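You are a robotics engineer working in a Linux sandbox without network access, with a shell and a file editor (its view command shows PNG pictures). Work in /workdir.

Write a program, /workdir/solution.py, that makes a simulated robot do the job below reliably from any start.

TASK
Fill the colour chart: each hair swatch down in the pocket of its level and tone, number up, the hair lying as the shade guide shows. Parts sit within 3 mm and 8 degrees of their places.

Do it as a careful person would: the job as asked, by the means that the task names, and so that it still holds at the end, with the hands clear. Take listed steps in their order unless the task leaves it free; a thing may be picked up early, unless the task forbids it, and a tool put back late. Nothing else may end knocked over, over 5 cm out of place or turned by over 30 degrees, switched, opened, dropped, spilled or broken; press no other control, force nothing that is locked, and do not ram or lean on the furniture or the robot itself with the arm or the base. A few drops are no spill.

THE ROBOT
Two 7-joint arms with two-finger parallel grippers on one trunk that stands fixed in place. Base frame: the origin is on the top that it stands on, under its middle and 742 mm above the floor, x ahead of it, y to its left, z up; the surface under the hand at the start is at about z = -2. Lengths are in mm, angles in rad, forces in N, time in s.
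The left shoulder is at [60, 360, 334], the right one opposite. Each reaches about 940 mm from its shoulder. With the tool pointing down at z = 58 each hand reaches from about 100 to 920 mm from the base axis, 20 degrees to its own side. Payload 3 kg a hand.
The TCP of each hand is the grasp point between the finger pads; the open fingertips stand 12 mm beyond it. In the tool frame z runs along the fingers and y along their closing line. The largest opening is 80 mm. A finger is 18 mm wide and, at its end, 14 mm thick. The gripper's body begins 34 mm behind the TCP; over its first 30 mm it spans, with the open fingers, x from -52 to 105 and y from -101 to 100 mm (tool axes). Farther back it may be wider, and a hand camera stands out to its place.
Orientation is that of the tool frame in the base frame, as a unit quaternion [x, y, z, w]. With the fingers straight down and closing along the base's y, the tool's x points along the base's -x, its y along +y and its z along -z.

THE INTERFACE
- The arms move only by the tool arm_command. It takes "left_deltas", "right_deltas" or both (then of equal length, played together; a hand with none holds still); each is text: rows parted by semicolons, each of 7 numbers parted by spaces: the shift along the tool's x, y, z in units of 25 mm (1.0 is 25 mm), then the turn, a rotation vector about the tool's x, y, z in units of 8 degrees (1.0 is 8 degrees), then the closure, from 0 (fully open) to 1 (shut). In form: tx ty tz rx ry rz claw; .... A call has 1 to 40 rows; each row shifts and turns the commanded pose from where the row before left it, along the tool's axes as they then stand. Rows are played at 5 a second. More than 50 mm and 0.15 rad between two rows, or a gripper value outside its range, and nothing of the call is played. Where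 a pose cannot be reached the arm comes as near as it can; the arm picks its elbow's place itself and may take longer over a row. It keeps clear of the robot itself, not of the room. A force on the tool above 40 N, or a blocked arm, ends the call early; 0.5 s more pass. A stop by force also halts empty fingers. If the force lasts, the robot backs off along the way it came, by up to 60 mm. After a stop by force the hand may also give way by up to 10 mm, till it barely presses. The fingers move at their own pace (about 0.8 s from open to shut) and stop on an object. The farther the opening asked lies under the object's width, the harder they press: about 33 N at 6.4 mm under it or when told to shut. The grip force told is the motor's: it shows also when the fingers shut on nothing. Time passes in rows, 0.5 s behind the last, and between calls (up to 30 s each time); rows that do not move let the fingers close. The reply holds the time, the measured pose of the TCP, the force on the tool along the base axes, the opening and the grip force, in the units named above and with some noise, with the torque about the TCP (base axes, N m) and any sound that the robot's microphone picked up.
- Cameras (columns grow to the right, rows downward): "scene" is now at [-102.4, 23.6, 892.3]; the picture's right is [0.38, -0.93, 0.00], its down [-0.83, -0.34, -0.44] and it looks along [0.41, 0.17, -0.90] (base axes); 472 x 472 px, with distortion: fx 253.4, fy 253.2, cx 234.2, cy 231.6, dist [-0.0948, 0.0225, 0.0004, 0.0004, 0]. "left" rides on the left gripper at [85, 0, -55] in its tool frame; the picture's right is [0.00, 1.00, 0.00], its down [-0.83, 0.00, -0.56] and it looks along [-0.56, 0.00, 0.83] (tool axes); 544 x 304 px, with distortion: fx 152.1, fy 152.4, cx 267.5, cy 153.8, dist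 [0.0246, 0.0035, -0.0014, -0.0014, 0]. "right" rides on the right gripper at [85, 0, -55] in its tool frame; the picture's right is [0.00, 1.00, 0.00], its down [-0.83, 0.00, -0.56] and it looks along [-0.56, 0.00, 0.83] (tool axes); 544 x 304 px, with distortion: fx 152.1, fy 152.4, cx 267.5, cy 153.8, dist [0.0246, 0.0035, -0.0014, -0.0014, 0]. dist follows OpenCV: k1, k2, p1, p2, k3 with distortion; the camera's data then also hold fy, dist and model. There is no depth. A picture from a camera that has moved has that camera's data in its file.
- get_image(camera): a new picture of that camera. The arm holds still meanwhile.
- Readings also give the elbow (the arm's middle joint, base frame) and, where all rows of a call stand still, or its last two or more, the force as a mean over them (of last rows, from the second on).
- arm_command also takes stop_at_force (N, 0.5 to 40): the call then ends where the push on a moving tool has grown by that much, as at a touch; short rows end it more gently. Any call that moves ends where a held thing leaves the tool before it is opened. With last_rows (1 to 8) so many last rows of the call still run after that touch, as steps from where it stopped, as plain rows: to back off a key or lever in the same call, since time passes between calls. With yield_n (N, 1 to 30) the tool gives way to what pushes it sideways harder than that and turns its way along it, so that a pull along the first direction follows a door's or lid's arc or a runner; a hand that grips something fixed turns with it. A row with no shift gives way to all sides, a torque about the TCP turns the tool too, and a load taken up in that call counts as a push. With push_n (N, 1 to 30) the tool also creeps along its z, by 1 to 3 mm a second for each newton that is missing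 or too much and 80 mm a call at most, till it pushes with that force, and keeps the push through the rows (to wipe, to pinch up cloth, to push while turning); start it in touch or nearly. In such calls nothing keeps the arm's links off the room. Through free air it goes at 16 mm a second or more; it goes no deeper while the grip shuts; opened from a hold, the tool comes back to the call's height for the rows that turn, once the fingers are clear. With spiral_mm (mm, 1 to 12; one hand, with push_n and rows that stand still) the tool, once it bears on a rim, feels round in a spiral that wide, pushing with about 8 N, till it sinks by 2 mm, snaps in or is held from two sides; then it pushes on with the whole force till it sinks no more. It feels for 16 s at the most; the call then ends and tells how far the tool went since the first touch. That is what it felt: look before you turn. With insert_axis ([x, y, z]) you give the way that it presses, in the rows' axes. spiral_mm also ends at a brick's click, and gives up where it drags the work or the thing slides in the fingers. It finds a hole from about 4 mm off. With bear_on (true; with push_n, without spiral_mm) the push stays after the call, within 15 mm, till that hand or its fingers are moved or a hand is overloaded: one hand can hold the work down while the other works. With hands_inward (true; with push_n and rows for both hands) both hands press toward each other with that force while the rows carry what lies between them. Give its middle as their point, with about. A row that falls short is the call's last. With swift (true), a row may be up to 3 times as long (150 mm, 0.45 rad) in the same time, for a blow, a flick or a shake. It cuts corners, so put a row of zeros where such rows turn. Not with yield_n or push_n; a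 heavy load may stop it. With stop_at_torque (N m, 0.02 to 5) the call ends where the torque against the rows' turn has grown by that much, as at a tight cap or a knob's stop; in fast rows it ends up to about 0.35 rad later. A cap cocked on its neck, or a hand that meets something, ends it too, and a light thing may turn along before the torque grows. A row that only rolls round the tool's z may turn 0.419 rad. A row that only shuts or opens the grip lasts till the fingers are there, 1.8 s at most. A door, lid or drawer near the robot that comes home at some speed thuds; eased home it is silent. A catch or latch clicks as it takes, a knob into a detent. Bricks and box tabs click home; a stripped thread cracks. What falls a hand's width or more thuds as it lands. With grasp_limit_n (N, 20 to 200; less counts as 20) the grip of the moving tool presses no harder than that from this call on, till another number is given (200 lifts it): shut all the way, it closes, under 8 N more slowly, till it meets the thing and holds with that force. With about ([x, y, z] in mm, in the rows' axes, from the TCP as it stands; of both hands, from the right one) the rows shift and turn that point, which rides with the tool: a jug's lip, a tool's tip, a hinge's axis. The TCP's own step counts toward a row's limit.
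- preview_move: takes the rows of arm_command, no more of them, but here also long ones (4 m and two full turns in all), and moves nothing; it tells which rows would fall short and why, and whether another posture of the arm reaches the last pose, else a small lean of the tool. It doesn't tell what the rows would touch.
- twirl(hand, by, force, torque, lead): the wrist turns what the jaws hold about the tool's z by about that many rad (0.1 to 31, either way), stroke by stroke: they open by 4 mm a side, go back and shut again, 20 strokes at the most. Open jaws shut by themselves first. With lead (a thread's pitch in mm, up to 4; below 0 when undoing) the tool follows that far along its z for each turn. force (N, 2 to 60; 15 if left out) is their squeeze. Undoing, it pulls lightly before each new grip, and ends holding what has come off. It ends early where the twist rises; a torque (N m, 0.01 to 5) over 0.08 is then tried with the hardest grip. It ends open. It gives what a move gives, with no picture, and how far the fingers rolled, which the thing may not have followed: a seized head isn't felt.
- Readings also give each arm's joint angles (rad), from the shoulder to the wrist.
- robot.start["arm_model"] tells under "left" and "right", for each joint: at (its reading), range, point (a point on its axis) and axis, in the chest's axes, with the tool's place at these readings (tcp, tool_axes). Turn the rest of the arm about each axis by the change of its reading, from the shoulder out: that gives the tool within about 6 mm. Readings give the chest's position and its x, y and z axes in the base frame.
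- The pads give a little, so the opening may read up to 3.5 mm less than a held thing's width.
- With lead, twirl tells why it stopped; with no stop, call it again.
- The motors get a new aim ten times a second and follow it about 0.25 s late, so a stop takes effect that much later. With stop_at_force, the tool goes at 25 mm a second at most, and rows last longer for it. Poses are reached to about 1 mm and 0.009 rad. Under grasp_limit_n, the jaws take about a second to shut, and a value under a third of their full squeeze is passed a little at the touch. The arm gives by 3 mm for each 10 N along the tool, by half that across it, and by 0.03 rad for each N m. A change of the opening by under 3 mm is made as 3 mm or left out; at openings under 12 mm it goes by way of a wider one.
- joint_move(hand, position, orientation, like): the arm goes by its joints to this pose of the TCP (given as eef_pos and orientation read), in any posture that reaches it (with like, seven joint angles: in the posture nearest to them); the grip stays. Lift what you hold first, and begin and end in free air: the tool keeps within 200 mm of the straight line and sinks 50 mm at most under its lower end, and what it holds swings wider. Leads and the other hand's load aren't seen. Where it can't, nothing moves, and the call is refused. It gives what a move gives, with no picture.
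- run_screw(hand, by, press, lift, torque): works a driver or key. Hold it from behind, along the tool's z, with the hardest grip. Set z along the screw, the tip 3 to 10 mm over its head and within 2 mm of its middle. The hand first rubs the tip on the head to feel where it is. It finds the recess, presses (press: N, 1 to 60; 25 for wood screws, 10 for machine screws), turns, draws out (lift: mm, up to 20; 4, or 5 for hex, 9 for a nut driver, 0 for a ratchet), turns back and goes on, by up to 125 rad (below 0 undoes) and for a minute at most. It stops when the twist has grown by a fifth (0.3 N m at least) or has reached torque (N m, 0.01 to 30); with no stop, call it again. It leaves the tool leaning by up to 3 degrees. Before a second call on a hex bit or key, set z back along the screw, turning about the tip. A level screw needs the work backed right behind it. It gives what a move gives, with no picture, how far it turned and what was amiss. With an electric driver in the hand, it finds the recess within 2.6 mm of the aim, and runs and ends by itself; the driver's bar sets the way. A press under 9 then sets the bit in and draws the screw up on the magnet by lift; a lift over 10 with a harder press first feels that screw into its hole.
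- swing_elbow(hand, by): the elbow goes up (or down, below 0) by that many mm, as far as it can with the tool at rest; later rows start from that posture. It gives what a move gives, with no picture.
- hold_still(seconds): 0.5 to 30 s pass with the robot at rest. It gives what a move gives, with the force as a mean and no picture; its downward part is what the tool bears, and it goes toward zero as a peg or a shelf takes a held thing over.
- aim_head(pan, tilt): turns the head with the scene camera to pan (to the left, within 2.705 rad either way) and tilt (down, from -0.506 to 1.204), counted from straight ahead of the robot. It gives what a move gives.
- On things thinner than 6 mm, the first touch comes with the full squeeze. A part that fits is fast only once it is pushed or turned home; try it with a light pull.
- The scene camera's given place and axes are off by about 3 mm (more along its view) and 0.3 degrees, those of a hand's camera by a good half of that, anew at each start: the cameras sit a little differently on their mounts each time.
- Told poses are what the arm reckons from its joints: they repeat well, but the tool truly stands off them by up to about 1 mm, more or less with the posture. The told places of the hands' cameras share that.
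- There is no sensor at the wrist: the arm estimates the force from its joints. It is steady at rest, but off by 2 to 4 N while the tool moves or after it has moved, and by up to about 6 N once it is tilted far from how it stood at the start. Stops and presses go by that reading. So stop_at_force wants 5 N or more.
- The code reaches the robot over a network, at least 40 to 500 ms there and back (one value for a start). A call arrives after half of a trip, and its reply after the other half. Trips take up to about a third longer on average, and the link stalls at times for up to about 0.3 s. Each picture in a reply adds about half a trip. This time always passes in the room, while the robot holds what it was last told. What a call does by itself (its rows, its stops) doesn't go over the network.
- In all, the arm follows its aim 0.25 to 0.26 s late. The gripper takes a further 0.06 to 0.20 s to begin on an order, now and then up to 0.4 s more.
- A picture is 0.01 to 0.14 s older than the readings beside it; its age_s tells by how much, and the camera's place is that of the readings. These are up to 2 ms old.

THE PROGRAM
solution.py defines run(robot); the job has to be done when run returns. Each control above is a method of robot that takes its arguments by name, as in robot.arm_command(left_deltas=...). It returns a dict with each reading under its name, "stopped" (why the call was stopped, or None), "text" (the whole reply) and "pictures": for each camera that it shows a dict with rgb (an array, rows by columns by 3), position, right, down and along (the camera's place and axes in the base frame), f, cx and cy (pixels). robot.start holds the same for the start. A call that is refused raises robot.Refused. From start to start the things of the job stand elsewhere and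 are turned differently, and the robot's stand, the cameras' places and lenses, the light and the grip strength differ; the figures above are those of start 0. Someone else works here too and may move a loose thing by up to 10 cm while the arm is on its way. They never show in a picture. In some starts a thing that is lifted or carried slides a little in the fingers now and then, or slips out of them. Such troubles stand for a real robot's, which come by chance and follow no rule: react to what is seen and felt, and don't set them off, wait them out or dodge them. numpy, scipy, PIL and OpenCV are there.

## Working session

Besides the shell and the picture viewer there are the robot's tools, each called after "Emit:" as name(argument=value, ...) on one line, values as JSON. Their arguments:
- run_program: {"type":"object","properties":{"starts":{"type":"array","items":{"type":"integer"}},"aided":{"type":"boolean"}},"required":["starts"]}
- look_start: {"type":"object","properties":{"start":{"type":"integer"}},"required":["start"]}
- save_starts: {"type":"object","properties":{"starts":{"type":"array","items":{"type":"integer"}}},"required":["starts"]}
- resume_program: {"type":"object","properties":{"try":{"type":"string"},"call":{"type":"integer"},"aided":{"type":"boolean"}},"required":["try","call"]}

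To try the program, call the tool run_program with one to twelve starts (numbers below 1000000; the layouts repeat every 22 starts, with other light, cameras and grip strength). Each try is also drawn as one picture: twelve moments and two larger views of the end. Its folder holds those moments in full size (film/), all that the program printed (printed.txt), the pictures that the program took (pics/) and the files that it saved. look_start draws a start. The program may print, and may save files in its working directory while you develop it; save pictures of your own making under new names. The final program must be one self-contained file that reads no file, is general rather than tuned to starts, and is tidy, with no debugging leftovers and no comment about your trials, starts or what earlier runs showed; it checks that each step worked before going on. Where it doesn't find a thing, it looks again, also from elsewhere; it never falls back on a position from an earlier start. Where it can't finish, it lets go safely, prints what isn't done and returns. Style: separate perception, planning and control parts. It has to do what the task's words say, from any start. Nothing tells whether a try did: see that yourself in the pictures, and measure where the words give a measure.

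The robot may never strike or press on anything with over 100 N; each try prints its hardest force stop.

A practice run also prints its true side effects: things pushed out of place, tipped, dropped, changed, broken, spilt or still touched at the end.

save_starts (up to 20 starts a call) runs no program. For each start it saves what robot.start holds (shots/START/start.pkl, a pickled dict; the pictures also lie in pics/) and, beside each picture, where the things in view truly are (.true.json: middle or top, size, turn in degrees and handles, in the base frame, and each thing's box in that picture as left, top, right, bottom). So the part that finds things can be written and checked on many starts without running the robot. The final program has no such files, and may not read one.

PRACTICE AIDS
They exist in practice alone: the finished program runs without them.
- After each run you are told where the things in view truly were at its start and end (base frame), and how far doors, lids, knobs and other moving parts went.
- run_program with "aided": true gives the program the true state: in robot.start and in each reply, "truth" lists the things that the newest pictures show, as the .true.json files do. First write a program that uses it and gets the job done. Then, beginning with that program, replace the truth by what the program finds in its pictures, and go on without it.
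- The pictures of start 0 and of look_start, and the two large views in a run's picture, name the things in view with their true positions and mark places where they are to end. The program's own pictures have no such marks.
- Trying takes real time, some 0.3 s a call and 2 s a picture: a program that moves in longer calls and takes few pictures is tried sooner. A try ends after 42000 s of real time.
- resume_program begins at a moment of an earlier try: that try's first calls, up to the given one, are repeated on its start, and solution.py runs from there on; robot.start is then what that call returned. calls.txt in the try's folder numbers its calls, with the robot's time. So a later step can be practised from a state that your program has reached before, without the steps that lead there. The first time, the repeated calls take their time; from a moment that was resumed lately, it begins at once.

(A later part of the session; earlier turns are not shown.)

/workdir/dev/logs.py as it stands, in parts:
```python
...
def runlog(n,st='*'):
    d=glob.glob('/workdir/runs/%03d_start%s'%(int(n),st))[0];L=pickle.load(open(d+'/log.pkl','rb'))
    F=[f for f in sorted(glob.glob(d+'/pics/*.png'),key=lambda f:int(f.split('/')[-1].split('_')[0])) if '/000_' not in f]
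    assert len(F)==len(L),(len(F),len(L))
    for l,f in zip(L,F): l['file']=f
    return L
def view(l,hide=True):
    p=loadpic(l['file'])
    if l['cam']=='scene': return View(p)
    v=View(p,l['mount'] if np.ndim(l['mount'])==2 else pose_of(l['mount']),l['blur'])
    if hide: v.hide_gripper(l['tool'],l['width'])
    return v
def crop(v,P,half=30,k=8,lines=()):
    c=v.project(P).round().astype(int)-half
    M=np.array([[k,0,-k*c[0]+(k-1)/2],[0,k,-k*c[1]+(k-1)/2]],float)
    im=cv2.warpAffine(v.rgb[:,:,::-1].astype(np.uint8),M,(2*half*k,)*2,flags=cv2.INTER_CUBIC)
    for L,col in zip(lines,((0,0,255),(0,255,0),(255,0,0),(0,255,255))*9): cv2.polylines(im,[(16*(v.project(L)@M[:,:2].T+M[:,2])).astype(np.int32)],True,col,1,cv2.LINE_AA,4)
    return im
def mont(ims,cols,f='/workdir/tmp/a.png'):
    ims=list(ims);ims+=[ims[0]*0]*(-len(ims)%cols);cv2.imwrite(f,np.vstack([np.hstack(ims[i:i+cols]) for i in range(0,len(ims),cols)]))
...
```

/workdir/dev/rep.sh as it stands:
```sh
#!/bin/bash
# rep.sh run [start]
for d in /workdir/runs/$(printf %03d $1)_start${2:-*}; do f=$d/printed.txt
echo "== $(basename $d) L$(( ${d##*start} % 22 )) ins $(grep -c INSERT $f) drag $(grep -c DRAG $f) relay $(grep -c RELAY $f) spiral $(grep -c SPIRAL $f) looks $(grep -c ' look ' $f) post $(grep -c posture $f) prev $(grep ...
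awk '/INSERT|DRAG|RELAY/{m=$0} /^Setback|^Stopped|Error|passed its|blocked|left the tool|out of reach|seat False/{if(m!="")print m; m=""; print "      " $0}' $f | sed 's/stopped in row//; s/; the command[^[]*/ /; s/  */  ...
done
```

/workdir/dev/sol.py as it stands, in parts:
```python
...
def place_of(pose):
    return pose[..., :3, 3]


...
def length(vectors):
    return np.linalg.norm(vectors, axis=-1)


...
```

Emit:
run_program(starts=[4,25,38,0,9,14,15,20], aided=true)

```text
start 4: the program ran to its end; ended at 686 s after 431 calls; force stops 0; side effects: none; picture: runs/013_start4/film.png
truly, at the start (base frame, mm): hair swatch middle [519.0, -273.0, 4.0], turned 116.0 degrees; hair swatch middle [444.0, -196.0, 4.0], turned -47.0 degrees; hair swatch middle [401.0, 339.0, 4.0], turned 28.0 degrees; hair swatch middle [339.0, -255.0, 4.0], turned -1.0 degrees; hair swatch middle [439.0, 241.0, 4.0], turned 58.0 degrees; hair swatch middle [415.0, -291.0, 4.0], turned 32.0 degrees; hair swatch middle [145.0, -14.0, 4.0], turned 63.0 degrees; hair swatch middle [169.0, 113.0, 4.0], turned 19.0 degrees; hair swatch middle [260.0, 292.0, 4.0], turned -52.0 degrees; hair swatch middle [552.0, 148.0, 4.0], turned 84.0 degrees; hair swatch middle [151.0, -93.0, 4.0], turned -55.0 degrees; hair swatch middle [524.0, 234.0, 4.0], turned -66.0 degrees; hair swatch middle [235.0, -221.0, 4.0], turned 145.0 degrees; hair swatch middle [254.0, 168.0, 4.0], turned -128.0 degrees; hair swatch middle [297.0, -416.0, 4.0], turned -166.0 degrees; hair swatch middle [588.0, 299.0, 4.0], turned 72.0 degrees
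truly, at the end (base frame, mm): hair swatch middle [483.0, 42.0, 14.0], turned -92.0 degrees; hair swatch middle [482.0, -4.0, 14.0], turned -92.0 degrees; hair swatch middle [480.0, -49.0, 14.0], turned -92.0 degrees; hair swatch middle [479.0, -96.0, 14.0], turned -91.0 degrees; hair swatch middle [414.0, 44.0, 14.0], turned -91.0 degrees; hair swatch middle [412.0, -2.0, 14.0], turned -91.0 degrees; hair swatch middle [411.0, -48.0, 14.0], turned -91.0 degrees; hair swatch middle [410.0, -94.0, 14.0], turned -92.0 degrees; hair swatch middle [345.0, 46.0, 14.0], turned -91.0 degrees; hair swatch middle [343.0, -1.0, 14.0], turned -91.0 degrees; hair swatch middle [342.0, -46.0, 14.0], turned -91.0 degrees; hair swatch middle [341.0, -92.0, 14.0], turned -92.0 degrees; hair swatch middle [275.0, 48.0, 14.0], turned -92.0 degrees; hair swatch middle [274.0, 2.0, 14.0], turned -91.0 degrees; hair swatch middle [274.0, -45.0, 14.0], turned -92.0 degrees; hair swatch middle [273.0, -90.0, 14.0], turned -91.0 degrees
 
 651.5    pocket [ 0.54 -0.56  0.54]
 658.4    seat True [-0.58  0.33  0.09] F [-2.5  0.8  5.2] 19.2
 661.0    read 8.6(0.98/1.6/1.7) 1.1s
 661.0 #416 look [502.  -4.   5.] 0
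 664.4    read 6.1(0.99/1.9/3.4) 8.1(0.99/1.8/3.4) 4.1(0.99/1.8/5.9) 10.1(0.99/1.7/3.5) 7.2s
 664.4 #419 look [431. -94.   4.] 0
 668.8    read 8.1(0.98/1.1/0.8) 6.1(0.97/1.0/0.7) 8.3(0.99/1.8/2.8) 4.1(0.98/1.0/1.1) 10.1(0.98/1.1/1.1) 6.3(0.99/1.6/2.3) 10.3(0.99/2.0/3.9) 4.3(0.99/1.5/3.6) 7.4s
 668.8 #422 look [364.  -2.   5.] 0
 673.7    read 8.3(0.98/1.1/0.8) 6.3(0.98/1.2/0.9) 10.3(0.97/1.0/0.6) 8.4(0.99/1.8/3.1) 4.3(0.99/1.1/1.8) 6.4(0.99/2.0/3.6) 4.4(0.99/1.8/7.1) 10.4(0.99/1.7/4.3) 5.6s
 673.7 #425 look [297.  47.   4.] 0
 678.0    read 6.4(0.99/1.1/0.9) 8.4(0.98/1.1/0.8) 4.4(0.99/1.1/2.1) 10.4(0.98/1.0/0.9) 6.6(0.99/1.8/3.2) 8.6(0.99/1.7/2.5) 4.6(0.99/2.0/6.9) 10.6(0.99/1.6/3.2) 5.2s
 684.6    posture right [ 368.6 -390.8  493.1] -0.281 -> -0.002 -0.0 
All swatches are in their pockets.
cpu 106 pics 96
.

start 25: the program ran to its end; ended at 735 s after 425 calls; force stops 0; side effects: none; picture: runs/013_start25/film.png
truly, at the start (base frame, mm): hair swatch middle [249.0, -299.0, 2.0], turned -73.0 degrees; hair swatch middle [519.0, -182.0, 2.0], turned 148.0 degrees; hair swatch middle [294.0, 261.0, 2.0], turned -15.0 degrees; hair swatch middle [405.0, -241.0, 2.0], turned -160.0 degrees; hair swatch middle [164.0, 143.0, 2.0], turned -10.0 degrees; hair swatch middle [415.0, -377.0, 2.0], turned 8.0 degrees; hair swatch middle [412.0, 223.0, 2.0], turned 109.0 degrees; hair swatch middle [235.0, 166.0, 2.0], turned 178.0 degrees; hair swatch middle [386.0, 337.0, 2.0], turned -112.0 degrees; hair swatch middle [491.0, -298.0, 2.0], turned -70.0 degrees; hair swatch middle [116.0, 224.0, 2.0], turned -172.0 degrees; hair swatch middle [310.0, -229.0, 2.0], turned 26.0 degrees; hair swatch middle [484.0, 256.0, 2.0], turned 108.0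 degrees; hair swatch middle [328.0, -423.0, 2.0], turned -29.0 degrees; hair swatch middle [258.0, 373.0, 2.0], turned -23.0 degrees; shade guide middle [670.0, 15.0, 126.0], turned -84.0 degrees
truly, at the end (base frame, mm): hair swatch middle [456.0, 45.0, 12.0], turned -83.0 degrees; hair swatch middle [461.0, 0.0, 12.0], turned -83.0 degrees; hair swatch middle [467.0, -45.0, 12.0], turned -84.0 degrees; hair swatch middle [473.0, -91.0, 12.0], turned -83.0 degrees; hair swatch middle [387.0, 38.0, 12.0], turned -84.0 degrees; hair swatch middle [393.0, -8.0, 12.0], turned -84.0 degrees; hair swatch middle [398.0, -53.0, 12.0], turned -83.0 degrees; hair swatch middle [404.0, -99.0, 12.0], turned -83.0 degrees; hair swatch middle [319.0, 30.0, 12.0], turned -83.0 degrees; hair swatch middle [324.0, -17.0, 12.0], turned -83.0 degrees; hair swatch middle [329.0, -62.0, 12.0], turned -84.0 degrees; hair swatch middle [335.0, -107.0, 12.0], turned -83.0 degrees; hair swatch middle [250.0, 21.0, 12.0], turned -83.0 degrees; hair swatch middle [255.0, -24.0, 12.0], turned -84.0 degrees; hair swatch middle [262.0, -70.0, 12.0], turned -83.0 degrees; hair swatch middle [266.0, -116.0, 12.0], turned -83.0 degrees
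now the measured one [413.3, -5.4, 22.8] [2.1, -0.1, 2.1] 19.2
 697.9    SPIRAL ['uch: [-0.4, 0.6, -3.8]']
 707.9    seat True [ 0.05  0.39 -0.97] F [ 2.1 -0.1  2.1] 19.2
 710.1    read 6.3(0.98/1.1/0.8) 0.7s
 710.1 #408 look [487. -43.   4.] 0
 713.0    read 8.1(0.99/1.6/2.1) 6.1(0.99/1.5/2.3) 4.1(0.99/1.4/3.6) 10.1(0.99/1.4/1.9) 2.6s
 713.0 #411 look [407.  40.   4.] 0
 716.7    read 4.1(0.99/0.9/0.8) 6.3(0.99/1.4/1.8) 8.3(0.98/1.2/1.3) 4.3(0.99/1.6/3.9) 10.3(0.99/1.1/1.0) 2.7s
 716.7 #414 look [343. -14.   4.] 0
 720.3    read 6.3(0.99/0.9/0.6) 8.4(0.99/1.4/1.7) 4.3(0.99/0.9/0.8) 6.4(0.99/1.6/2.1) 4.4(1.00/1.5/4.7) 10.4(0.99/1.2/2.1) 4.1s
 720.3 #417 look [275. -21.   3.] 0
 724.3    read 8.6(0.99/1.4/1.4) 4.4(0.99/0.9/1.2) 6.4(0.99/0.9/0.7) 6.6(0.99/1.6/2.0) 4.6(0.99/1.5/4.3) 10.6(0.99/1.2/1.8) 4.1s
 724.3    posture left [340.1 -21.5  86.2] -0.463 -> 0.012 -0.0 
 732.2    posture left [365.7 369.1 468.2] -0.351 -> -0.009 -0.0 
All swatches are in their pockets.
cpu 114 pics 92
.

start 38: the program ran to its end; ended at 1208 s after 681 calls; force stops 0; side effects: none; picture: runs/013_start38/film.png
truly, at the start (base frame, mm): hair swatch middle [500.0, -89.0, 2.0], turned 141.0 degrees; hair swatch middle [397.0, -135.0, 2.0], turned 60.0 degrees; hair swatch middle [301.0, 398.0, 2.0], turned -140.0 degrees; hair swatch middle [189.0, -283.0, 2.0], turned -96.0 degrees; hair swatch middle [415.0, 508.0, 2.0], turned -169.0 degrees; hair swatch middle [208.0, -183.0, 2.0], turned 53.0 degrees; hair swatch middle [465.0, -200.0, 2.0], turned 88.0 degrees; hair swatch middle [557.0, 274.0, 2.0], turned 71.0 degrees; hair swatch middle [370.0, 391.0, 2.0], turned 9.0 degrees; hair swatch middle [146.0, 239.0, 2.0], turned 162.0 degrees; hair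 swatch middle [325.0, -346.0, 2.0], turned 20.0 degrees; hair swatch middle [311.0, -90.0, 2.0], turned 114.0 degrees; hair swatch middle [471.0, 274.0, 2.0], turned 4.0 degrees; hair swatch middle [167.0, -13.0, 2.0], turned -36.0 degrees; hair swatch middle [371.0, 292.0, 2.0], turned -78.0 degrees; shade guide middle [700.0, 65.0, 125.0], turned -94.0 degrees
truly, at the end (base frame, mm): hair swatch middle [488.0, 130.0, 12.0], turned -94.0 degrees; hair swatch middle [484.0, 84.0, 12.0], turned -94.0 degrees; hair swatch middle [481.0, 38.0, 12.0], turned -94.0 degrees; hair swatch middle [237.0, -270.0, 21.0], turned -88.0 degrees; hair swatch middle [418.0, 136.0, 12.0], turned -95.0 degrees; hair swatch middle [415.0, 89.0, 12.0], turned -94.0 degrees; hair swatch middle [411.0, 43.0, 12.0], turned -94.0 degrees; hair swatch middle [408.0, -3.0, 12.0], turned -94.0 degrees; hair swatch middle [350.0, 141.0, 12.0], turned -95.0 degrees; hair swatch middle [346.0, 94.0, 12.0], turned -94.0 degrees; hair swatch middle [343.0, 48.0, 12.0], turned -94.0 degrees; hair swatch middle [339.0, 3.0, 12.0], turned -94.0 degrees; hair swatch middle [281.0, 145.0, 12.0], turned -94.0 degrees; hair swatch middle [277.0, 99.0, 12.0], turned -94.0 degrees; hair swatch middle [274.0, 53.0, 12.0], turned -93.0 degrees; hair swatch middle [270.0, 7.0, 12.0], turned -94.0 degrees
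0
1143.4    read 6.3(0.96/1.0/0.5) 8.4(0.97/1.3/1.2) 4.3(0.96/1.1/1.1) 6.4(0.98/1.4/1.4) 4.4(0.98/1.4/3.8) 4.0s
1143.4 #653 look [607. 247.   2.] 160.0
1143.4    posture right [459.2 216.7 178.4] 0.536 -> 0.007 -0.0 
1154.4    read  0.2s
1154.4 #657 look [586. -37.   2.] 160.0
1157.4    read 8.1(0.97/1.1/0.5) 6.1(0.97/1.2/0.7) 4.3(0.96/0.9/0.9) 4.1(0.97/1.2/2.1) 2.3s
1157.4 #660 look [760. 281.   2.] 160.0
1162.2    read  2.2s
1162.2 #663 look [762. 302.  -8.] 0
1172.4    posture right [ 368.7 -391.6  492.7] 0.204 -> -0.003 0.0 
1179.3    read  1.5s
1179.3 #669 look [141. 251.   2.] 160.0
1186.7    posture left [367.2 391.  493.6] 0.066 -> -0.005 -0.0 
1193.5    read 6.6(0.95/0.9/0.1) 4.6(0.95/0.9/0.7) 3.4s
1193.5 search done {'10.1'} 15
1193.5    posture right [252.8 252.5 156.5] 0.745 -> 0.105 0.09 
1203.8    posture right [ 357.8 -331.4  459.5] -0.351 -> -0.003 -0.0 
1206.7    posture right [ 368.1 -391.6  494.4] -0.098 -> -0.002 0.0 
Not in their pockets: 10.1.
cpu 245 pics 162
.

start 0: the program ran to its end; ended at 2135 s after 1143 calls; force stops 1, the hardest at 40 N; side effects: none; picture: runs/013_start0/film.png
truly, at the start (base frame, mm): hair swatch middle [267.0, -138.0, 7.0], turned 44.0 degrees; hair swatch middle [124.0, -99.0, 7.0], turned 20.0 degrees; hair swatch middle [272.0, 408.0, 7.0], turned 174.0 degrees; hair swatch middle [93.0, -4.0, 7.0], turned 123.0 degrees; hair swatch middle [387.0, 387.0, 7.0], turned -3.0 degrees; hair swatch middle [194.0, -82.0, 7.0], turned 23.0 degrees; hair swatch middle [39.0, 228.0, 7.0], turned -127.0 degrees; hair swatch middle [485.0, 420.0, 7.0], turned -104.0 degrees; hair swatch middle [556.0, 247.0, 7.0], turned 142.0 degrees; hair swatch middle [458.0, 334.0, 7.0], turned 101.0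 degrees; hair swatch middle [252.0, -45.0, 7.0], turned -148.0 degrees; hair swatch middle [629.0, 447.0, 7.0], turned -116.0 degrees; hair swatch middle [128.0, 118.0, 7.0], turned -27.0 degrees; hair swatch middle [395.0, 577.0, 7.0], turned 150.0 degrees; hair swatch middle [184.0, 31.0, 7.0], turned -117.0 degrees; hair swatch middle [697.0, 195.0, 7.0], turned 155.0 degrees
truly, at the end (base frame, mm): hair swatch middle [470.0, 114.0, 17.0], turned -134.0 degrees; hair swatch middle [437.0, 80.0, 17.0], turned -134.0 degrees; hair swatch middle [406.0, 48.0, 17.0], turned -134.0 degrees; hair swatch middle [374.0, 15.0, 17.0], turned -134.0 degrees; hair swatch middle [420.0, 162.0, 17.0], turned -134.0 degrees; hair swatch middle [387.0, 129.0, 17.0], turned -134.0 degrees; hair swatch middle [356.0, 96.0, 17.0], turned -134.0 degrees; hair swatch middle [324.0, 62.0, 17.0], turned -134.0 degrees; hair swatch middle [332.0, 174.0, 12.0], turned -41.0 degrees; hair swatch middle [338.0, 176.0, 19.0], turned -134.0 degrees; hair swatch middle [306.0, 144.0, 17.0], turned -133.0 degrees; hair swatch middle [274.0, 111.0, 17.0], turned -134.0 degrees; hair swatch middle [320.0, 258.0, 17.0], turned -133.0 degrees; hair swatch middle [289.0, 224.0, 17.0], turned -134.0 degrees; hair swatch middle [256.0, 191.0, 17.0], turned -134.0 degrees; hair swatch middle [224.0, 159.0, 17.0], turned -134.0 degrees
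0.0
2067.5    posture left [-186.5    9.   158.1] 0.244 -> 0.244 -0.0 
2078.2    posture left [-178.9  243.7  367. ] 0.401 -> 0.101 0.05 
2083.1    posture left [ 37.7 339.6 480.3] 0.014 -> 0.01 -0.0 
2084.8    posture left [ 61.4 339.5 484.5] -0.035 -> 0.002 -0.0 
2087.8    posture left [ 86.5 340.6 487.8] -0.051 -> -0.002 -0.0 
2094.0    posture left [367.8 390.9 494.5] -0.202 -> -0.012 0.0 
2099.0    read  1.3s
2099.0 #1123 look [278.  57.   8.] 160.0
2103.8    read 10.6(0.98/1.0/0.6) 10.3(0.96/1.0/0.2) 10.4(0.97/1.0/0.6) 1.0s
2103.8 #1126 look [454. 240.   8.] 160.0
2107.7    read 4.1(0.98/1.3/2.1) 0.8s
2107.7 #1129 look [ 377. -143.    8.] 160.0
2112.6    read  0.5s
2112.6 #1132 look [ 461. -301.   -2.] 0
2112.6 #1132 look [ 62. 243.   8.] 160.0
2118.3    read 4.3(0.91/0.4/0.0) 3.6s
2118.3 #1135 look [616. 106.   8.] 160.0
2126.4    read  0.9s
2126.4 #1138 look [481. -35.   8.] 160.0
2129.9    read  0.6s
2129.9 search done {'4.4'} 16
Not in their pockets: 4.4.
cpu 561 pics 230
.

start 9: the program ran to its end; ended at 1171 s after 640 calls; force stops 2, the hardest at 40 N; side effects: none; picture: runs/013_start9/film.png
truly, at the start (base frame, mm): hair swatch middle [419.0, -186.0, 8.0], turned 141.0 degrees; hair swatch middle [270.0, -397.0, 8.0], turned -96.0 degrees; hair swatch middle [472.0, -76.0, 8.0], turned -8.0 degrees; hair swatch middle [185.0, -222.0, 8.0], turned -12.0 degrees; hair swatch middle [262.0, 185.0, 8.0], turned 136.0 degrees; hair swatch middle [57.0, -84.0, 8.0], turned -7.0 degrees; hair swatch middle [366.0, -323.0, 8.0], turned -35.0 degrees; hair swatch middle [449.0, 288.0, 8.0], turned -85.0 degrees; hair swatch middle [381.0, 342.0, 8.0], turned 108.0 degrees; hair swatch middle [450.0, 210.0, 8.0], turned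 167.0 degrees; hair swatch middle [113.0, -210.0, 8.0], turned 126.0 degrees; hair swatch middle [198.0, 340.0, 8.0], turned 172.0 degrees; hair swatch middle [268.0, -278.0, 8.0], turned -5.0 degrees; hair swatch middle [280.0, 265.0, 8.0], turned -128.0 degrees; hair swatch middle [293.0, -204.0, 8.0], turned 20.0 degrees; hair swatch middle [84.0, 211.0, 8.0], turned 173.0 degrees
truly, at the end (base frame, mm): hair swatch middle [410.0, 37.0, 18.0], turned -91.0 degrees; hair swatch middle [410.0, -9.0, 18.0], turned -91.0 degrees; hair swatch middle [409.0, -54.0, 18.0], turned -91.0 degrees; hair swatch middle [407.0, -101.0, 18.0], turned -91.0 degrees; hair swatch middle [341.0, 38.0, 18.0], turned -91.0 degrees; hair swatch middle [341.0, -8.0, 18.0], turned -91.0 degrees; hair swatch middle [339.0, -53.0, 18.0], turned -91.0 degrees; hair swatch middle [338.0, -100.0, 18.0], turned -92.0 degrees; hair swatch middle [272.0, 39.0, 18.0], turned -91.0 degrees; hair swatch middle [272.0, -7.0, 18.0], turned -91.0 degrees; hair swatch middle [270.0, -53.0, 18.0], turned -92.0 degrees; hair swatch middle [269.0, -99.0, 18.0], turned -91.0 degrees; hair swatch middle [203.0, 40.0, 18.0], turned -90.0 degrees; hair swatch middle [202.0, -5.0, 18.0], turned -91.0 degrees; hair swatch middle [201.0, -51.0, 18.0], turned -91.0 degrees; hair swatch middle [201.0, -98.0, 18.0], turned -91.0 degrees
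pose now lies on the row's lin [361.1, -8.3, 31.2] [-1.3, -1.0, 2.8] 19.2
1144.4    seat True [ 0.38 -0.14 -1.12] F [-1.3 -1.   2.8] 19.2
1147.2    read 6.3(0.99/1.4/1.5) 0.4s
1147.2 #625 look [361.  38.  10.] 0
1150.0    read 6.1(0.99/1.0/0.6) 8.1(0.98/0.9/0.5) 4.1(0.99/1.0/1.3) 8.3(0.99/1.5/1.9) 6.3(0.99/1.6/2.2) 4.3(0.99/1.7/5.0) 10.3(0.99/1.4/2.1) 2.3s
1150.0 #628 look [292.  39.   8.] 0
1154.0    read 8.3(0.97/0.9/0.5) 6.3(0.98/1.0/0.5) 6.4(0.99/1.6/2.4) 8.4(0.99/1.5/2.0) 4.3(0.99/1.0/1.1) 4.4(0.99/1.7/6.7) 10.4(0.99/1.4/2.8) 2.4s
1154.0 #631 look [222.  -7.   9.] 0
1158.2    read 8.4(0.99/1.0/0.7) 10.4(0.99/0.9/0.8) 4.4(0.99/1.0/1.4) 6.4(0.99/1.0/0.6) 8.6(0.99/1.6/2.2) 6.6(0.99/1.7/2.4) 4.6(0.99/1.6/4.6) 10.6(0.99/1.5/3.1) 2.9s
1158.2 #634 look [ 427. -102.    8.] 0
1163.4    read 8.1(0.99/1.6/2.4) 6.1(0.99/1.4/1.9) 10.1(0.99/1.8/3.4) 4.1(0.99/1.3/3.0) 2.7s
1169.5    posture right [ 368.3 -389.8  494.1] -0.113 -> 0.002 -0.0 
All swatches are in their pockets.
cpu 306 pics 137
.

start 14: the program ran to its end; ended at 1316 s after 626 calls; force stops 0; side effects: none; picture: runs/013_start14/film.png
truly, at the start (base frame, mm): hair swatch middle [448.0, 6.0, 0.0], turned -8.0 degrees; hair swatch middle [92.0, 112.0, 0.0], turned -126.0 degrees; hair swatch middle [590.0, 307.0, 0.0], turned -173.0 degrees; hair swatch middle [154.0, -90.0, 0.0], turned 58.0 degrees; hair swatch middle [35.0, -90.0, 0.0], turned 114.0 degrees; hair swatch middle [272.0, -55.0, 0.0], turned 95.0 degrees; hair swatch middle [501.0, 81.0, 0.0], turned 127.0 degrees; hair swatch middle [512.0, 350.0, 0.0], turned -71.0 degrees; hair swatch middle [305.0, 384.0, 0.0], turned 121.0 degrees; hair swatch middle [382.0, -111.0, 0.0], turned -104.0 degrees; hair swatch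 middle [344.0, 509.0, 0.0], turned 78.0 degrees; hair swatch middle [328.0, -180.0, 0.0], turned 156.0 degrees; hair swatch middle [394.0, 362.0, 0.0], turned -129.0 degrees; hair swatch middle [229.0, -256.0, 0.0], turned -111.0 degrees; hair swatch middle [526.0, 550.0, 0.0], turned -60.0 degrees; shade guide middle [632.0, 35.0, 124.0], turned -124.0 degrees
truly, at the end (base frame, mm): hair swatch middle [461.0, 137.0, 10.0], turned -124.0 degrees; hair swatch middle [436.0, 99.0, 10.0], turned -124.0 degrees; hair swatch middle [411.0, 60.0, 10.0], turned -124.0 degrees; hair swatch middle [385.0, 21.0, 10.0], turned -124.0 degrees; hair swatch middle [403.0, 175.0, 10.0], turned -123.0 degrees; hair swatch middle [378.0, 137.0, 10.0], turned -124.0 degrees; hair swatch middle [353.0, 98.0, 10.0], turned -124.0 degrees; hair swatch middle [327.0, 59.0, 10.0], turned -123.0 degrees; hair swatch middle [346.0, 213.0, 10.0], turned -124.0 degrees; hair swatch middle [320.0, 174.0, 10.0], turned -124.0 degrees; hair swatch middle [295.0, 137.0, 10.0], turned -124.0 degrees; hair swatch middle [269.0, 98.0, 10.0], turned -124.0 degrees; hair swatch middle [288.0, 251.0, 10.0], turned -124.0 degrees; hair swatch middle [263.0, 212.0, 10.0], turned -124.0 degrees; hair swatch middle [238.0, 175.0, 10.0], turned -124.0 degrees; hair swatch middle [212.0, 136.0, 10.0], turned -124.0 degrees
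 is held from two sides; the commanded pose is now the measured one [394.8, 125.9, 21.1] [0.4, 2.0, 4.6] 19.3
1282.3    SPIRAL ['ouch: [0.5, 1.9, -3.8]']
1289.5    seat True [0.01 2.58 1.12] F [0.4 2.  4.6] 19.3
1292.0    read 6.3(0.98/1.3/1.2) 0.3s
1292.0 #613 look [311. 126.   2.] 0
1294.6    read 8.3(0.98/1.2/1.0) 6.3(0.97/1.1/0.8) 6.4(0.99/1.8/3.4) 8.4(0.99/2.0/3.7) 10.3(0.98/1.1/0.8) 4.4(0.99/1.6/5.6) 4.3(0.98/1.0/1.3) 10.4(0.99/1.9/5.7) 2.6s
1294.6 #616 look [280. 201.   1.] 0
1299.8    read 6.4(0.99/1.6/2.2) 8.4(0.99/1.5/1.8) 6.3(0.98/1.2/0.9) 10.3(0.98/1.2/0.9) 8.6(0.99/2.0/3.9) 4.4(0.99/1.5/4.3) 6.6(0.99/2.0/3.5) 10.4(0.99/1.5/2.7) 4.6(0.99/1.9/6.7) 10.6(0.99/2.0/5.2) 3.3s
1299.8 #619 look [401.  10.   0.] 0
1306.2    read 8.1(0.99/1.8/3.2) 6.1(0.99/1.6/2.7) 4.1(0.99/1.5/3.8) 10.1(0.99/2.0/4.9) 2.2s
1306.2    posture left [458.  -24.   82.7] -0.145 -> 0.0 0.0 
1314.6    posture left [368.5 390.2 496.3] -0.269 -> 0.0 -0.0 
All swatches are in their pockets.
cpu 328 pics 134
.

start 15: the program ran to its end; ended at 1720 s after 836 calls; force stops 0; side effects: none; picture: runs/013_start15/film.png
truly, at the start (base frame, mm): hair swatch middle [521.0, -285.0, -1.0], turned -18.0 degrees; hair swatch middle [55.0, -160.0, -1.0], turned 124.0 degrees; hair swatch middle [323.0, 271.0, -1.0], turned -104.0 degrees; hair swatch middle [259.0, -387.0, -1.0], turned 20.0 degrees; hair swatch middle [473.0, 231.0, -1.0], turned 71.0 degrees; hair swatch middle [435.0, -320.0, -1.0], turned -74.0 degrees; hair swatch middle [277.0, -289.0, -1.0], turned -150.0 degrees; hair swatch middle [534.0, 54.0, -1.0], turned 20.0 degrees; hair swatch middle [189.0, 365.0, -1.0], turned 112.0 degrees; hair swatch middle [342.0, 372.0, -1.0], turned 68.0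 degrees; hair swatch middle [448.0, -195.0, -1.0], turned -144.0 degrees; hair swatch middle [107.0, 105.0, -1.0], turned -172.0 degrees; hair swatch middle [369.0, -202.0, -1.0], turned 68.0 degrees; hair swatch middle [541.0, -54.0, -1.0], turned -2.0 degrees; hair swatch middle [158.0, -168.0, -1.0], turned -12.0 degrees; hair swatch middle [127.0, -88.0, -1.0], turned 153.0 degrees
truly, at the end (base frame, mm): hair swatch middle [468.0, 28.0, 9.0], turned -90.0 degrees; hair swatch middle [467.0, -18.0, 9.0], turned -90.0 degrees; hair swatch middle [468.0, -64.0, 9.0], turned -90.0 degrees; hair swatch middle [468.0, -111.0, 9.0], turned -90.0 degrees; hair swatch middle [399.0, 28.0, 9.0], turned -90.0 degrees; hair swatch middle [399.0, -18.0, 9.0], turned -90.0 degrees; hair swatch middle [399.0, -64.0, 9.0], turned -90.0 degrees; hair swatch middle [398.0, -110.0, 9.0], turned -90.0 degrees; hair swatch middle [320.0, 361.0, -1.0], turned 128.0 degrees; hair swatch middle [330.0, -18.0, 9.0], turned -90.0 degrees; hair swatch middle [329.0, -65.0, 9.0], turned -89.0 degrees; hair swatch middle [329.0, -110.0, 9.0], turned -90.0 degrees; hair swatch middle [261.0, 28.0, 9.0], turned -90.0 degrees; hair swatch middle [260.0, -18.0, 9.0], turned -90.0 degrees; hair swatch middle [261.0, -64.0, 9.0], turned -90.0 degrees; hair swatch middle [260.0, -111.0, 9.0], turned -90.0 degrees
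as asked; the commanded pose now lies on the row's line [281.6, 27.7, 19.7] [0.2, 1.9, 0.2] 19.0
1686.8    seat True [-0.4   0.07 -0.13] F [0.2 1.9 0.2] 19.0
1689.4    read 4.6(0.98/1.2/1.9) 0.5s
1689.4 #819 look [419.  29.   1.] 0
1692.8    read 8.1(0.98/0.9/0.6) 6.1(0.99/1.0/0.8) 4.1(0.99/1.0/1.5) 6.3(0.99/1.7/2.7) 8.3(0.99/1.5/2.2) 4.3(0.99/1.8/5.4) 10.3(0.99/1.4/2.3) 2.6s
1692.8 #822 look [350. -65.  -1.] 0
1698.0    read 8.3(0.99/1.0/0.7) 6.3(0.98/1.0/0.5) 10.3(0.99/1.0/0.7) 4.3(0.99/0.9/1.1) 6.4(0.99/1.7/2.5) 8.4(0.99/1.8/3.0) 10.4(0.99/1.7/4.5) 2.2s
1698.0 #825 look [281. -65.  -1.] 0
1702.5    read 6.4(0.99/1.0/0.7) 8.4(0.98/1.0/0.6) 8.6(0.99/1.8/2.7) 10.4(0.99/1.0/0.8) 6.6(0.99/1.6/2.5) 10.6(0.99/1.6/3.9) 4.6(0.99/1.5/3.9) 2.3s
1702.5 #828 look [ 488. -110.    0.] 0
1707.6    read 8.1(0.99/1.7/2.6) 6.1(0.99/1.5/2.2) 4.1(0.99/1.4/3.3) 10.1(0.99/1.8/3.4) 2.0s
1707.6 #831 look [305. 349. -10.] 0
1714.3    read 4.4(0.99/1.8/6.7) 1.3s
Not in their pockets: 4.4.
cpu 444 pics 180
.

start 20: the program ran to its end; ended at 1254 s after 681 calls; force stops 0; side effects: none; picture: runs/013_start20/film.png
truly, at the start (base frame, mm): hair swatch middle [485.0, -15.0, 6.0], turned -143.0 degrees; hair swatch middle [411.0, -235.0, 6.0], turned 66.0 degrees; hair swatch middle [62.0, 247.0, 6.0], turned -71.0 degrees; hair swatch middle [157.0, -232.0, 6.0], turned 110.0 degrees; hair swatch middle [216.0, 143.0, 6.0], turned -20.0 degrees; hair swatch middle [349.0, -376.0, 6.0], turned 83.0 degrees; hair swatch middle [489.0, -460.0, 6.0], turned 163.0 degrees; hair swatch middle [378.0, 205.0, 6.0], turned -175.0 degrees; hair swatch middle [209.0, 319.0, 6.0], turned 78.0 degrees; hair swatch middle [143.0, 246.0, 6.0], turned 127.0 degrees;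 hair swatch middle [362.0, -302.0, 6.0], turned 97.0 degrees; hair swatch middle [92.0, 71.0, 6.0], turned -63.0 degrees; hair swatch middle [308.0, -443.0, 6.0], turned -81.0 degrees; hair swatch middle [358.0, 328.0, 6.0], turned 118.0 degrees; hair swatch middle [506.0, -221.0, 6.0], turned 107.0 degrees; hair swatch middle [430.0, 137.0, 6.0], turned 81.0 degrees
truly, at the end (base frame, mm): hair swatch middle [414.0, 20.0, 16.0], turned -81.0 degrees; hair swatch middle [422.0, -26.0, 16.0], turned -80.0 degrees; hair swatch middle [65.0, 250.0, 6.0], turned -71.0 degrees; hair swatch middle [437.0, -116.0, 16.0], turned -80.0 degrees; hair swatch middle [346.0, 7.0, 16.0], turned -80.0 degrees; hair swatch middle [354.0, -39.0, 16.0], turned -80.0 degrees; hair swatch middle [362.0, -83.0, 16.0], turned -80.0 degrees; hair swatch middle [370.0, -129.0, 16.0], turned -80.0 degrees; hair swatch middle [277.0, -5.0, 16.0], turned -80.0 degrees; hair swatch middle [285.0, -50.0, 16.0], turned -80.0 degrees; hair swatch middle [294.0, -95.0, 16.0], turned -80.0 degrees; hair swatch middle [301.0, -141.0, 16.0], turned -80.0 degrees; hair swatch middle [210.0, -17.0, 16.0], turned -80.0 degrees; hair swatch middle [217.0, -62.0, 16.0], turned -80.0 degrees; hair swatch middle [226.0, -108.0, 16.0], turned -80.0 degrees; hair swatch middle [234.0, -153.0, 16.0], turned -80.0 degrees
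3(0.99/1.7/3.0) 8.3(0.99/2.0/3.7) 1.8s
1211.1 #660 look [237. -59.   6.] 0
1215.8    read 8.4(0.96/0.9/0.3) 4.4(0.98/1.0/1.4) 6.4(0.97/1.0/0.5) 8.6(0.98/1.5/1.6) 6.6(0.98/1.7/2.1) 4.6(0.99/1.7/4.8) 10.6(0.98/1.3/1.5) 2.4s
1215.8 #663 look [ 84. 256.  -4.] 0
1222.3    read 8.1(0.98/1.5/1.3) 1.4s
1222.3 #666 look [366.  10.   6.] 0
1228.0    read 6.1(0.97/0.9/0.5) 8.3(0.96/1.0/0.6) 6.3(0.98/1.3/1.1) 4.1(0.99/1.1/1.7) 8.4(0.98/1.3/1.4) 4.3(0.99/1.7/4.9) 10.4(0.98/1.0/1.3) 6.4(0.99/1.8/3.2) 3.8s
1228.0 #669 look [ 390. -126.    6.] 0
1233.2    read 10.1(0.97/1.1/0.8) 6.1(0.99/1.5/2.3) 10.3(0.98/1.7/2.5) 8.3(0.99/2.0/3.8) 3.0s
1233.2 #672 look [237. -59.   6.] 0
1238.8    read 8.4(0.96/0.9/0.3) 6.6(0.98/1.7/2.1) 6.4(0.98/1.0/0.5) 4.4(0.98/1.0/1.3) 8.6(0.98/1.5/1.4) 4.6(0.99/1.7/4.7) 10.6(0.98/1.3/1.6) 3.9s
1238.8 #675 look [ 84. 256.  -4.] 0
1244.7    read 8.1(0.98/1.5/1.3) 1.3s
1251.8    posture right [ 368.9 -390.9  494.5] -0.367 -> 0.0 0.0 
Not in their pockets: 8.1.
cpu 250 pics 129
.
```

```bash
cd /workdir/dev; ./rep.sh 13
```

```text
== 013_start0 L0 ins 25 drag 6 relay 0 spiral 4 looks 103 post 117 prev 6 slid 3 | cpu 561 pics 230 | Not in their pockets: 4.4.
 198.0 #112 INSERT 4.4 left cost 0.4 [546.6 228.4 -3.1] 142.3 h-90 p0 
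 211.8 STOP #123 13 (left hand): the held thing left the tool [384.2, 196.2, 60.4] [0.8, 0.7, 0.4] 0.0
 Setback: the arm was stopped on its way.
 271.2 #167 INSERT 6.4 left cost 0.7 [437.8 331.3 -2.3] 100.9 h-90 p0 
 293.2 seat False [ 0.27 -0.03 -17.93] F [-0.6 0. -0.9] 19.1
 298.1 seat False [ -0.72 0.67 -17.73] F [-1.9 0.1 -1.5] 19.1
 Setback: 6.4 doesn't go into its pocket.
 345.7 #216 INSERT 6.4 left cost 1.5 [514.6 224.3 -2.2] 135.3 h90 p0 
 369.8 seat False [ -0.07 -0.91 -19.33] F [-0.2 1.1 0. ] 19.1
 374.6 seat False [ -0.32 -1.47 -19.12] F [1.6 0. 0. ] 19.1
 Setback: 6.4 doesn't go into its pocket.
 394.2 #245 INSERT 6.4 right cost 0.2 [515.8 225.6 -2.1] 135.3 h-90 p0 
 434.0 seat False [ -0.37 0.03 -18.17] F [-1.9 -0.6 0.1] 19.1
 438.9 seat False [ 0.66 0.57 -18.21] F [ 0.6 0.1 -0.3] 19.1
== 013_start14 L14 ins 16 drag 8 relay 1 spiral 4 looks 45 post 45 prev 0 slid 1 | cpu 328 pics 134 | All swatches are in their pockets.
 789.1 #387 DRAG 10.3 right cost 4.4 [485.9 67.8 -10.2] 126.2 h15 p0 [521. 244.3 -10.2] 126.2
 Setback: 10.3 isn't where it was thought to be.
 909.4 #442 DRAG 10.3 left cost 4.0 [497.6 101.3 -9.6] 142.2 h0 p0 [526.9 248.4 -9.6] 142.2
 Setback: 10.3 isn't where it was thought to be.
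1084.8 #529 DRAG 6.3 right cost 9.0 [ 16.9 -98.6 -8.3] 114.5 h-90 p55 [ -42. -110.3 -8.3] 114.5
 Setback: 6.3 isn't where it was thought to be.
== 013_start15 L15 ins 19 drag 19 relay 1 spiral 4 looks 58 post 58 prev 17 slid 1 | cpu 444 pics 180 | Not in their pockets: 4.4.
 195.6 #118 INSERT 6.4 right cost 0.3 [321.7 380. -7.8] 68.5 h-90 p0 
 242.0 seat False [ 0.92 -0.08 -0.52] F [1.4 0.9 8.8] 19.0
 330.6 #188 INSERT 8.6 left cost 0.5 [ 162. -148.5 -9.3] -11.9 h90 p0 
 Setback: 8.6 isn't where it was thought to be.
 635.4 #303 INSERT 10.1 left cost 0.0 [ 296.3 -326.8 -9.5] 21.3 h-90 p0 
 685.1 seat False [-0.47 -0.64 -0.14] F [-2.6 0.9 10.5] 19.0
1033.2 #480 DRAG 4.4 right cost 6.4 [169.8 358.2 -9.3] 112.0 h-120 p-35 [308.3 300.7 -9.3] 112.0
 Setback: there is no clear way.
1043.3 #487 DRAG 4.4 left cost 6.7 [169.6 358.2 -9.3] 112.1 h60 p55 [308.1 300.7 -9.3] 112.1
 Setback: 4.4 isn't where it was thought to be.
1183.4 #559 DRAG 4.4 right cost 6.7 [172.1 357.1 -9.7] 113.2 h60 p55 [282.9 311.1 -9.7] 113.2
 Setback: 4.4 isn't where it was thought to be.
1230.2 #582 DRAG 4.4 left cost 7.2 [172.3 356.8 -9.8] 115.0 h90 p55 [283.2 310.8 -9.8] 115.0
 Setback: there is no clear way.
== 013_start20 L20 ins 16 drag 16 relay 0 spiral 5 looks 51 post 89 prev 40 slid 1 | cpu 250 pics 129 | Not in their pockets: 8.1.
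 448.1 #256 INSERT 10.1 left cost 2.8 [ 138.7 -238.2 -3.5] 110.1 h-90 p-12 
 450.9 STOP #260 out of reach, approached as far as the arm can: row 2 (row 2: the arm would meet the robot's body; short by 5.0 mm and 0.0 rad)
 Setback: the fingers met something at 10.1.
 752.6 #401 DRAG 8.1 left cost 6.6 [ 80.4 253.5 -3.5] -71.2 h180 p55 [178.6 184.4 -3.5] -71.2
 Setback: there is no clear way.
 778.0 #419 DRAG 8.1 left cost 7.5 [ 80.3 253.1 -4. ] -71.3 h165 p55 [178.4 184.1 -4. ] -71.3
 Setback: 8.1 isn't where it was thought to be.
 964.1 #522 DRAG 8.1 left cost 8.8 [ 83.9 256. -3.7] -71.0 h180 p55 [182. 187. -3.7] -71.0
 Setback: there is no clear way.
 985.4 #534 DRAG 8.1 left cost 10.1 [ 83.8 255.8 -4.1] -71.3 h180 p55 [181.9 186.8 -4.1] -71.3
 Setback: there is no clear way.
1006.9 #546 DRAG 8.1 left cost 11.3 [ 84. 255.7 -3.9] -70.9 h180 p55 [182.2 186.7 -3.9] -70.9
 Setback: there is no clear way.
1028.8 #558 DRAG 8.1 left cost 12.6 [ 84. 255.8 -4. ] -71.0 h180 p55 [182.1 186.8 -4. ] -71.0
== 013_start25 L3 ins 17 drag 2 relay 0 spiral 5 looks 16 post 18 prev 1 slid 4 | cpu 114 pics 92 | All swatches are in their pockets.
 256.6 #163 INSERT 10.1 right cost 0.3 [ 411.9 -258.5 -6.7] -160.2 h-90 p0 
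 271.2 STOP #173 4 (right hand): the held thing left the tool [411.7, -259.0, 55.1] [0.8, 0.2, -2.1] 0.0
 Setback: 10.1 has slipped.
== 013_start38 L16 ins 15 drag 2 relay 0 spiral 3 looks 80 post 47 prev 0 slid 0 | cpu 245 pics 162 | Not in their pockets: 10.1.
 549.4 #330 DRAG 10.1 left cost 4.0 [ 208.1 -284. -7.9] -95.7 h-105 p30 [ 265.1 -265.2 -7.9] -95.7
 Setback: 10.1 isn't where it was thought to be.
== 013_start4 L4 ins 18 drag 0 relay 0 spiral 8 looks 20 post 8 prev 0 slid 6 | cpu 106 pics 96 | All swatches are in their pockets.
 331.2 #219 INSERT 6.6 right cost 1.1 [271. 155.6 -5.1] -128.0 h-90 p12 
 Setback: the fingers met something at 6.6.
 520.9 #338 INSERT 8.3 left cost 4.0 [127.6 -4.4 -4.6] 63.2 h-90 p-24 
 577.5 seat False [ 0.58 -0.05 -0.49] F [-2.6 -7.4 7.2] 19.2
== 013_start9 L9 ins 20 drag 10 relay 2 spiral 4 looks 44 post 43 prev 16 slid 3 | cpu 306 pics 137 | All swatches are in their pockets.
 409.9 #260 INSERT 8.4 left cost 2.8 [ 96.9 -221.9 -1.2] 125.9 h-90 p-12 
 Setback: there is no clear way.
 594.6 #352 INSERT 8.4 left cost 5.4 [ 96.1 -222.6 -0.7] 126.2 h-90 p-12 
 Setback: there is no clear way.
 615.5 #359 DRAG 10.4 right cost 5.5 [196.4 320.6 -1.1] 172.4 h0 p44 [278.8 284.5 -1.1] 172.4
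 Setback: 10.4 isn't where it was thought to be.
 670.3 #383 DRAG 10.6 right cost 5.7 [ 82. 190.9 -1.6] 172.5 h150 p-15 [165.9 223.7 -1.6] 172.5
 697.6 STOP #391 12 (right hand): the force on the tool passed its limit at 40 N (the readings are from after the stop) [125.5, 211.4, 31.4] [-0.3, -0.9, 0.6] 0.0
 726.1 #409 DRAG 10.4 left cost 6.0 [194.4 318.8 -2. ] 175.0 h-15 p44 [227.1 234.9 -2. ] 175.0
 Setback: 10.4 isn't where it was thought to be.
 839.0 #466 DRAG 8.4 left cost 7.0 [ 96.2 -222.7 -0.6] 126.6 h-45 p-15 [ 207.9 -179. -0.6] 126.6
 Setback: there is no clear way.
 862.9 #479 DRAG 8.4 left cost 7.5 [ 96.1 -222.6 -0.8] 126.3 h-90 p-15 [ 207.9 -178.9 -0.8] 126.3
 Setback: there is no clear way.
```

```bash
cd /workdir/dev; sed -i "s/print('.\\\\n'\*1+' '\*1500)/print('.'*1300)/" dbg.py; tail -1 dbg.py | cut -c100-
cat > tmp1.py <<'E'
from logs import *
ims=[]
for st,n0,p,cnt in ((0,123,(340,180,10),4),(38,335,(237,-270,10),4)):
  L=runlog(13,st);k=0
  for l in L:
    if l['n']>n0 and l['cam']!='scene' and k<cnt:
        v=view(l);t=min(l['truth'],key=lambda t:length(np.array(t['centre'])-p),default=None)
        if t and length(np.array(t['centre'])-p)<60 and length(place_of(v.pose)-p)<230:
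            print(l['n'],{k:v for k,v in t.items() if k not in('box','name')});ims.append(crop(v,np.array(t['centre'],float),60,3));k+=1
mont(ims,4)
E
OMP_NUM_THREADS=1 python tmp1.py; ./rep.sh 13 0 70 | tail -n +14 | grep -v 'seat False\|Setback: 6.4 doesn'
```

```text
;print('.'*1300)
127 {'centre': [354.0, 201.0, 21.0], 'size': [25.0, 56.0, 18.0], 'yaw': -154.0, 'tilt': 66, 'foot_top_z': [5.0, 37.0]}
142 {'centre': [354.0, 201.0, 21.0], 'size': [25.0, 56.0, 18.0], 'yaw': -154.0, 'tilt': 66, 'foot_top_z': [5.0, 37.0]}
150 {'centre': [354.0, 201.0, 21.0], 'size': [25.0, 56.0, 18.0], 'yaw': -154.0, 'tilt': 66, 'foot_top_z': [5.0, 37.0]}
162 {'centre': [354.0, 201.0, 21.0], 'size': [25.0, 56.0, 18.0], 'yaw': -154.0, 'tilt': 66, 'foot_top_z': [5.0, 37.0]}
337 {'centre': [189.0, -283.0, 2.0], 'size': [25.0, 56.0, 18.0], 'yaw': -96.0, 'tilt': 0, 'foot_top_z': [-7.0, 11.0]}
340 {'centre': [189.0, -283.0, 2.0], 'size': [25.0, 56.0, 18.0], 'yaw': -96.0, 'tilt': 0, 'foot_top_z': [-7.0, 11.0]}
345 {'centre': [237.0, -270.0, 21.0], 'size': [25.0, 56.0, 18.0], 'yaw': -88.0, 'tilt': 90, 'foot_top_z': [-7.0, 49.0]}
348 {'centre': [237.0, -270.0, 21.0], 'size': [25.0, 56.0, 18.0], 'yaw': -88.0, 'tilt': 90, 'foot_top_z': [-7.0, 49.0]}
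 441.0 STOP #273 34 (right hand): the held thing left the tool [418.8, 289.0, 59.1] [-1.5, -1.9, -1.5] 0.0
 688.5 #416 DRAG 10.1 left cost 5.6 [ 76. -15.7 -2. ] 123.2 h-15 p55 [196. -13.3 -2. ] 123.2
 Setback: there is no clear way.
 708.0 #427 DRAG 10.1 right cost 5.9 [ 76.2 -15.8 -1.6] 123.4 h45 p44 [187.9 -59.6 -1.6] 123.4
 729.0 STOP #438 14 (right hand): the force on the tool passed its limit at 40 N (the readings are from after the stop) [138.5, -37.4, 31.1] [-2.0, 2.3, -2.0] 0.6
 801.5 #474 DRAG 8.3 right cost 6.1 [ 54.6 215.8 -2.4] -127.3 h75 p-15 [138.4 182.9 -2.4] -127.3
 Setback: there is no clear way.
1099.1 #622 INSERT 6.4 right cost 2.1 [427. 317.9 -1.9] 34.3 h90 p0 
1152.0 #654 INSERT 6.4 right cost 3.2 [428. 307.2 -2.2] 134.9 h-90 p0 
1217.2 #691 INSERT 6.4 left cost 3.5 [514.8 224.8 -1.8] 135.5 h-90 p0 
1283.1 #728 INSERT 6.4 right cost 4.0 [514.6 224.6 -1.4] 135.0 h90 p0 
1340.8 #760 INSERT 6.4 left cost 4.5 [515.3 224.4 -1.8] 134.8 h90 p0 
 1370.2 STOP #775 16 (left hand): the held thing left the tool [447.4, 199.7, 59.6] [-0.9, 1.2, -0.8] 0.0
 Setback: the arm was stopped on its way.
1376.5 #779 INSERT 6.4 right cost 5.5 [464.2 193.2 8. ] 39.9 h-90 p20 
1447.0 #813 INSERT 6.4 left cost 5.6 [514.8 223.4 -2.1] 135.3 h-90 p20 
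```

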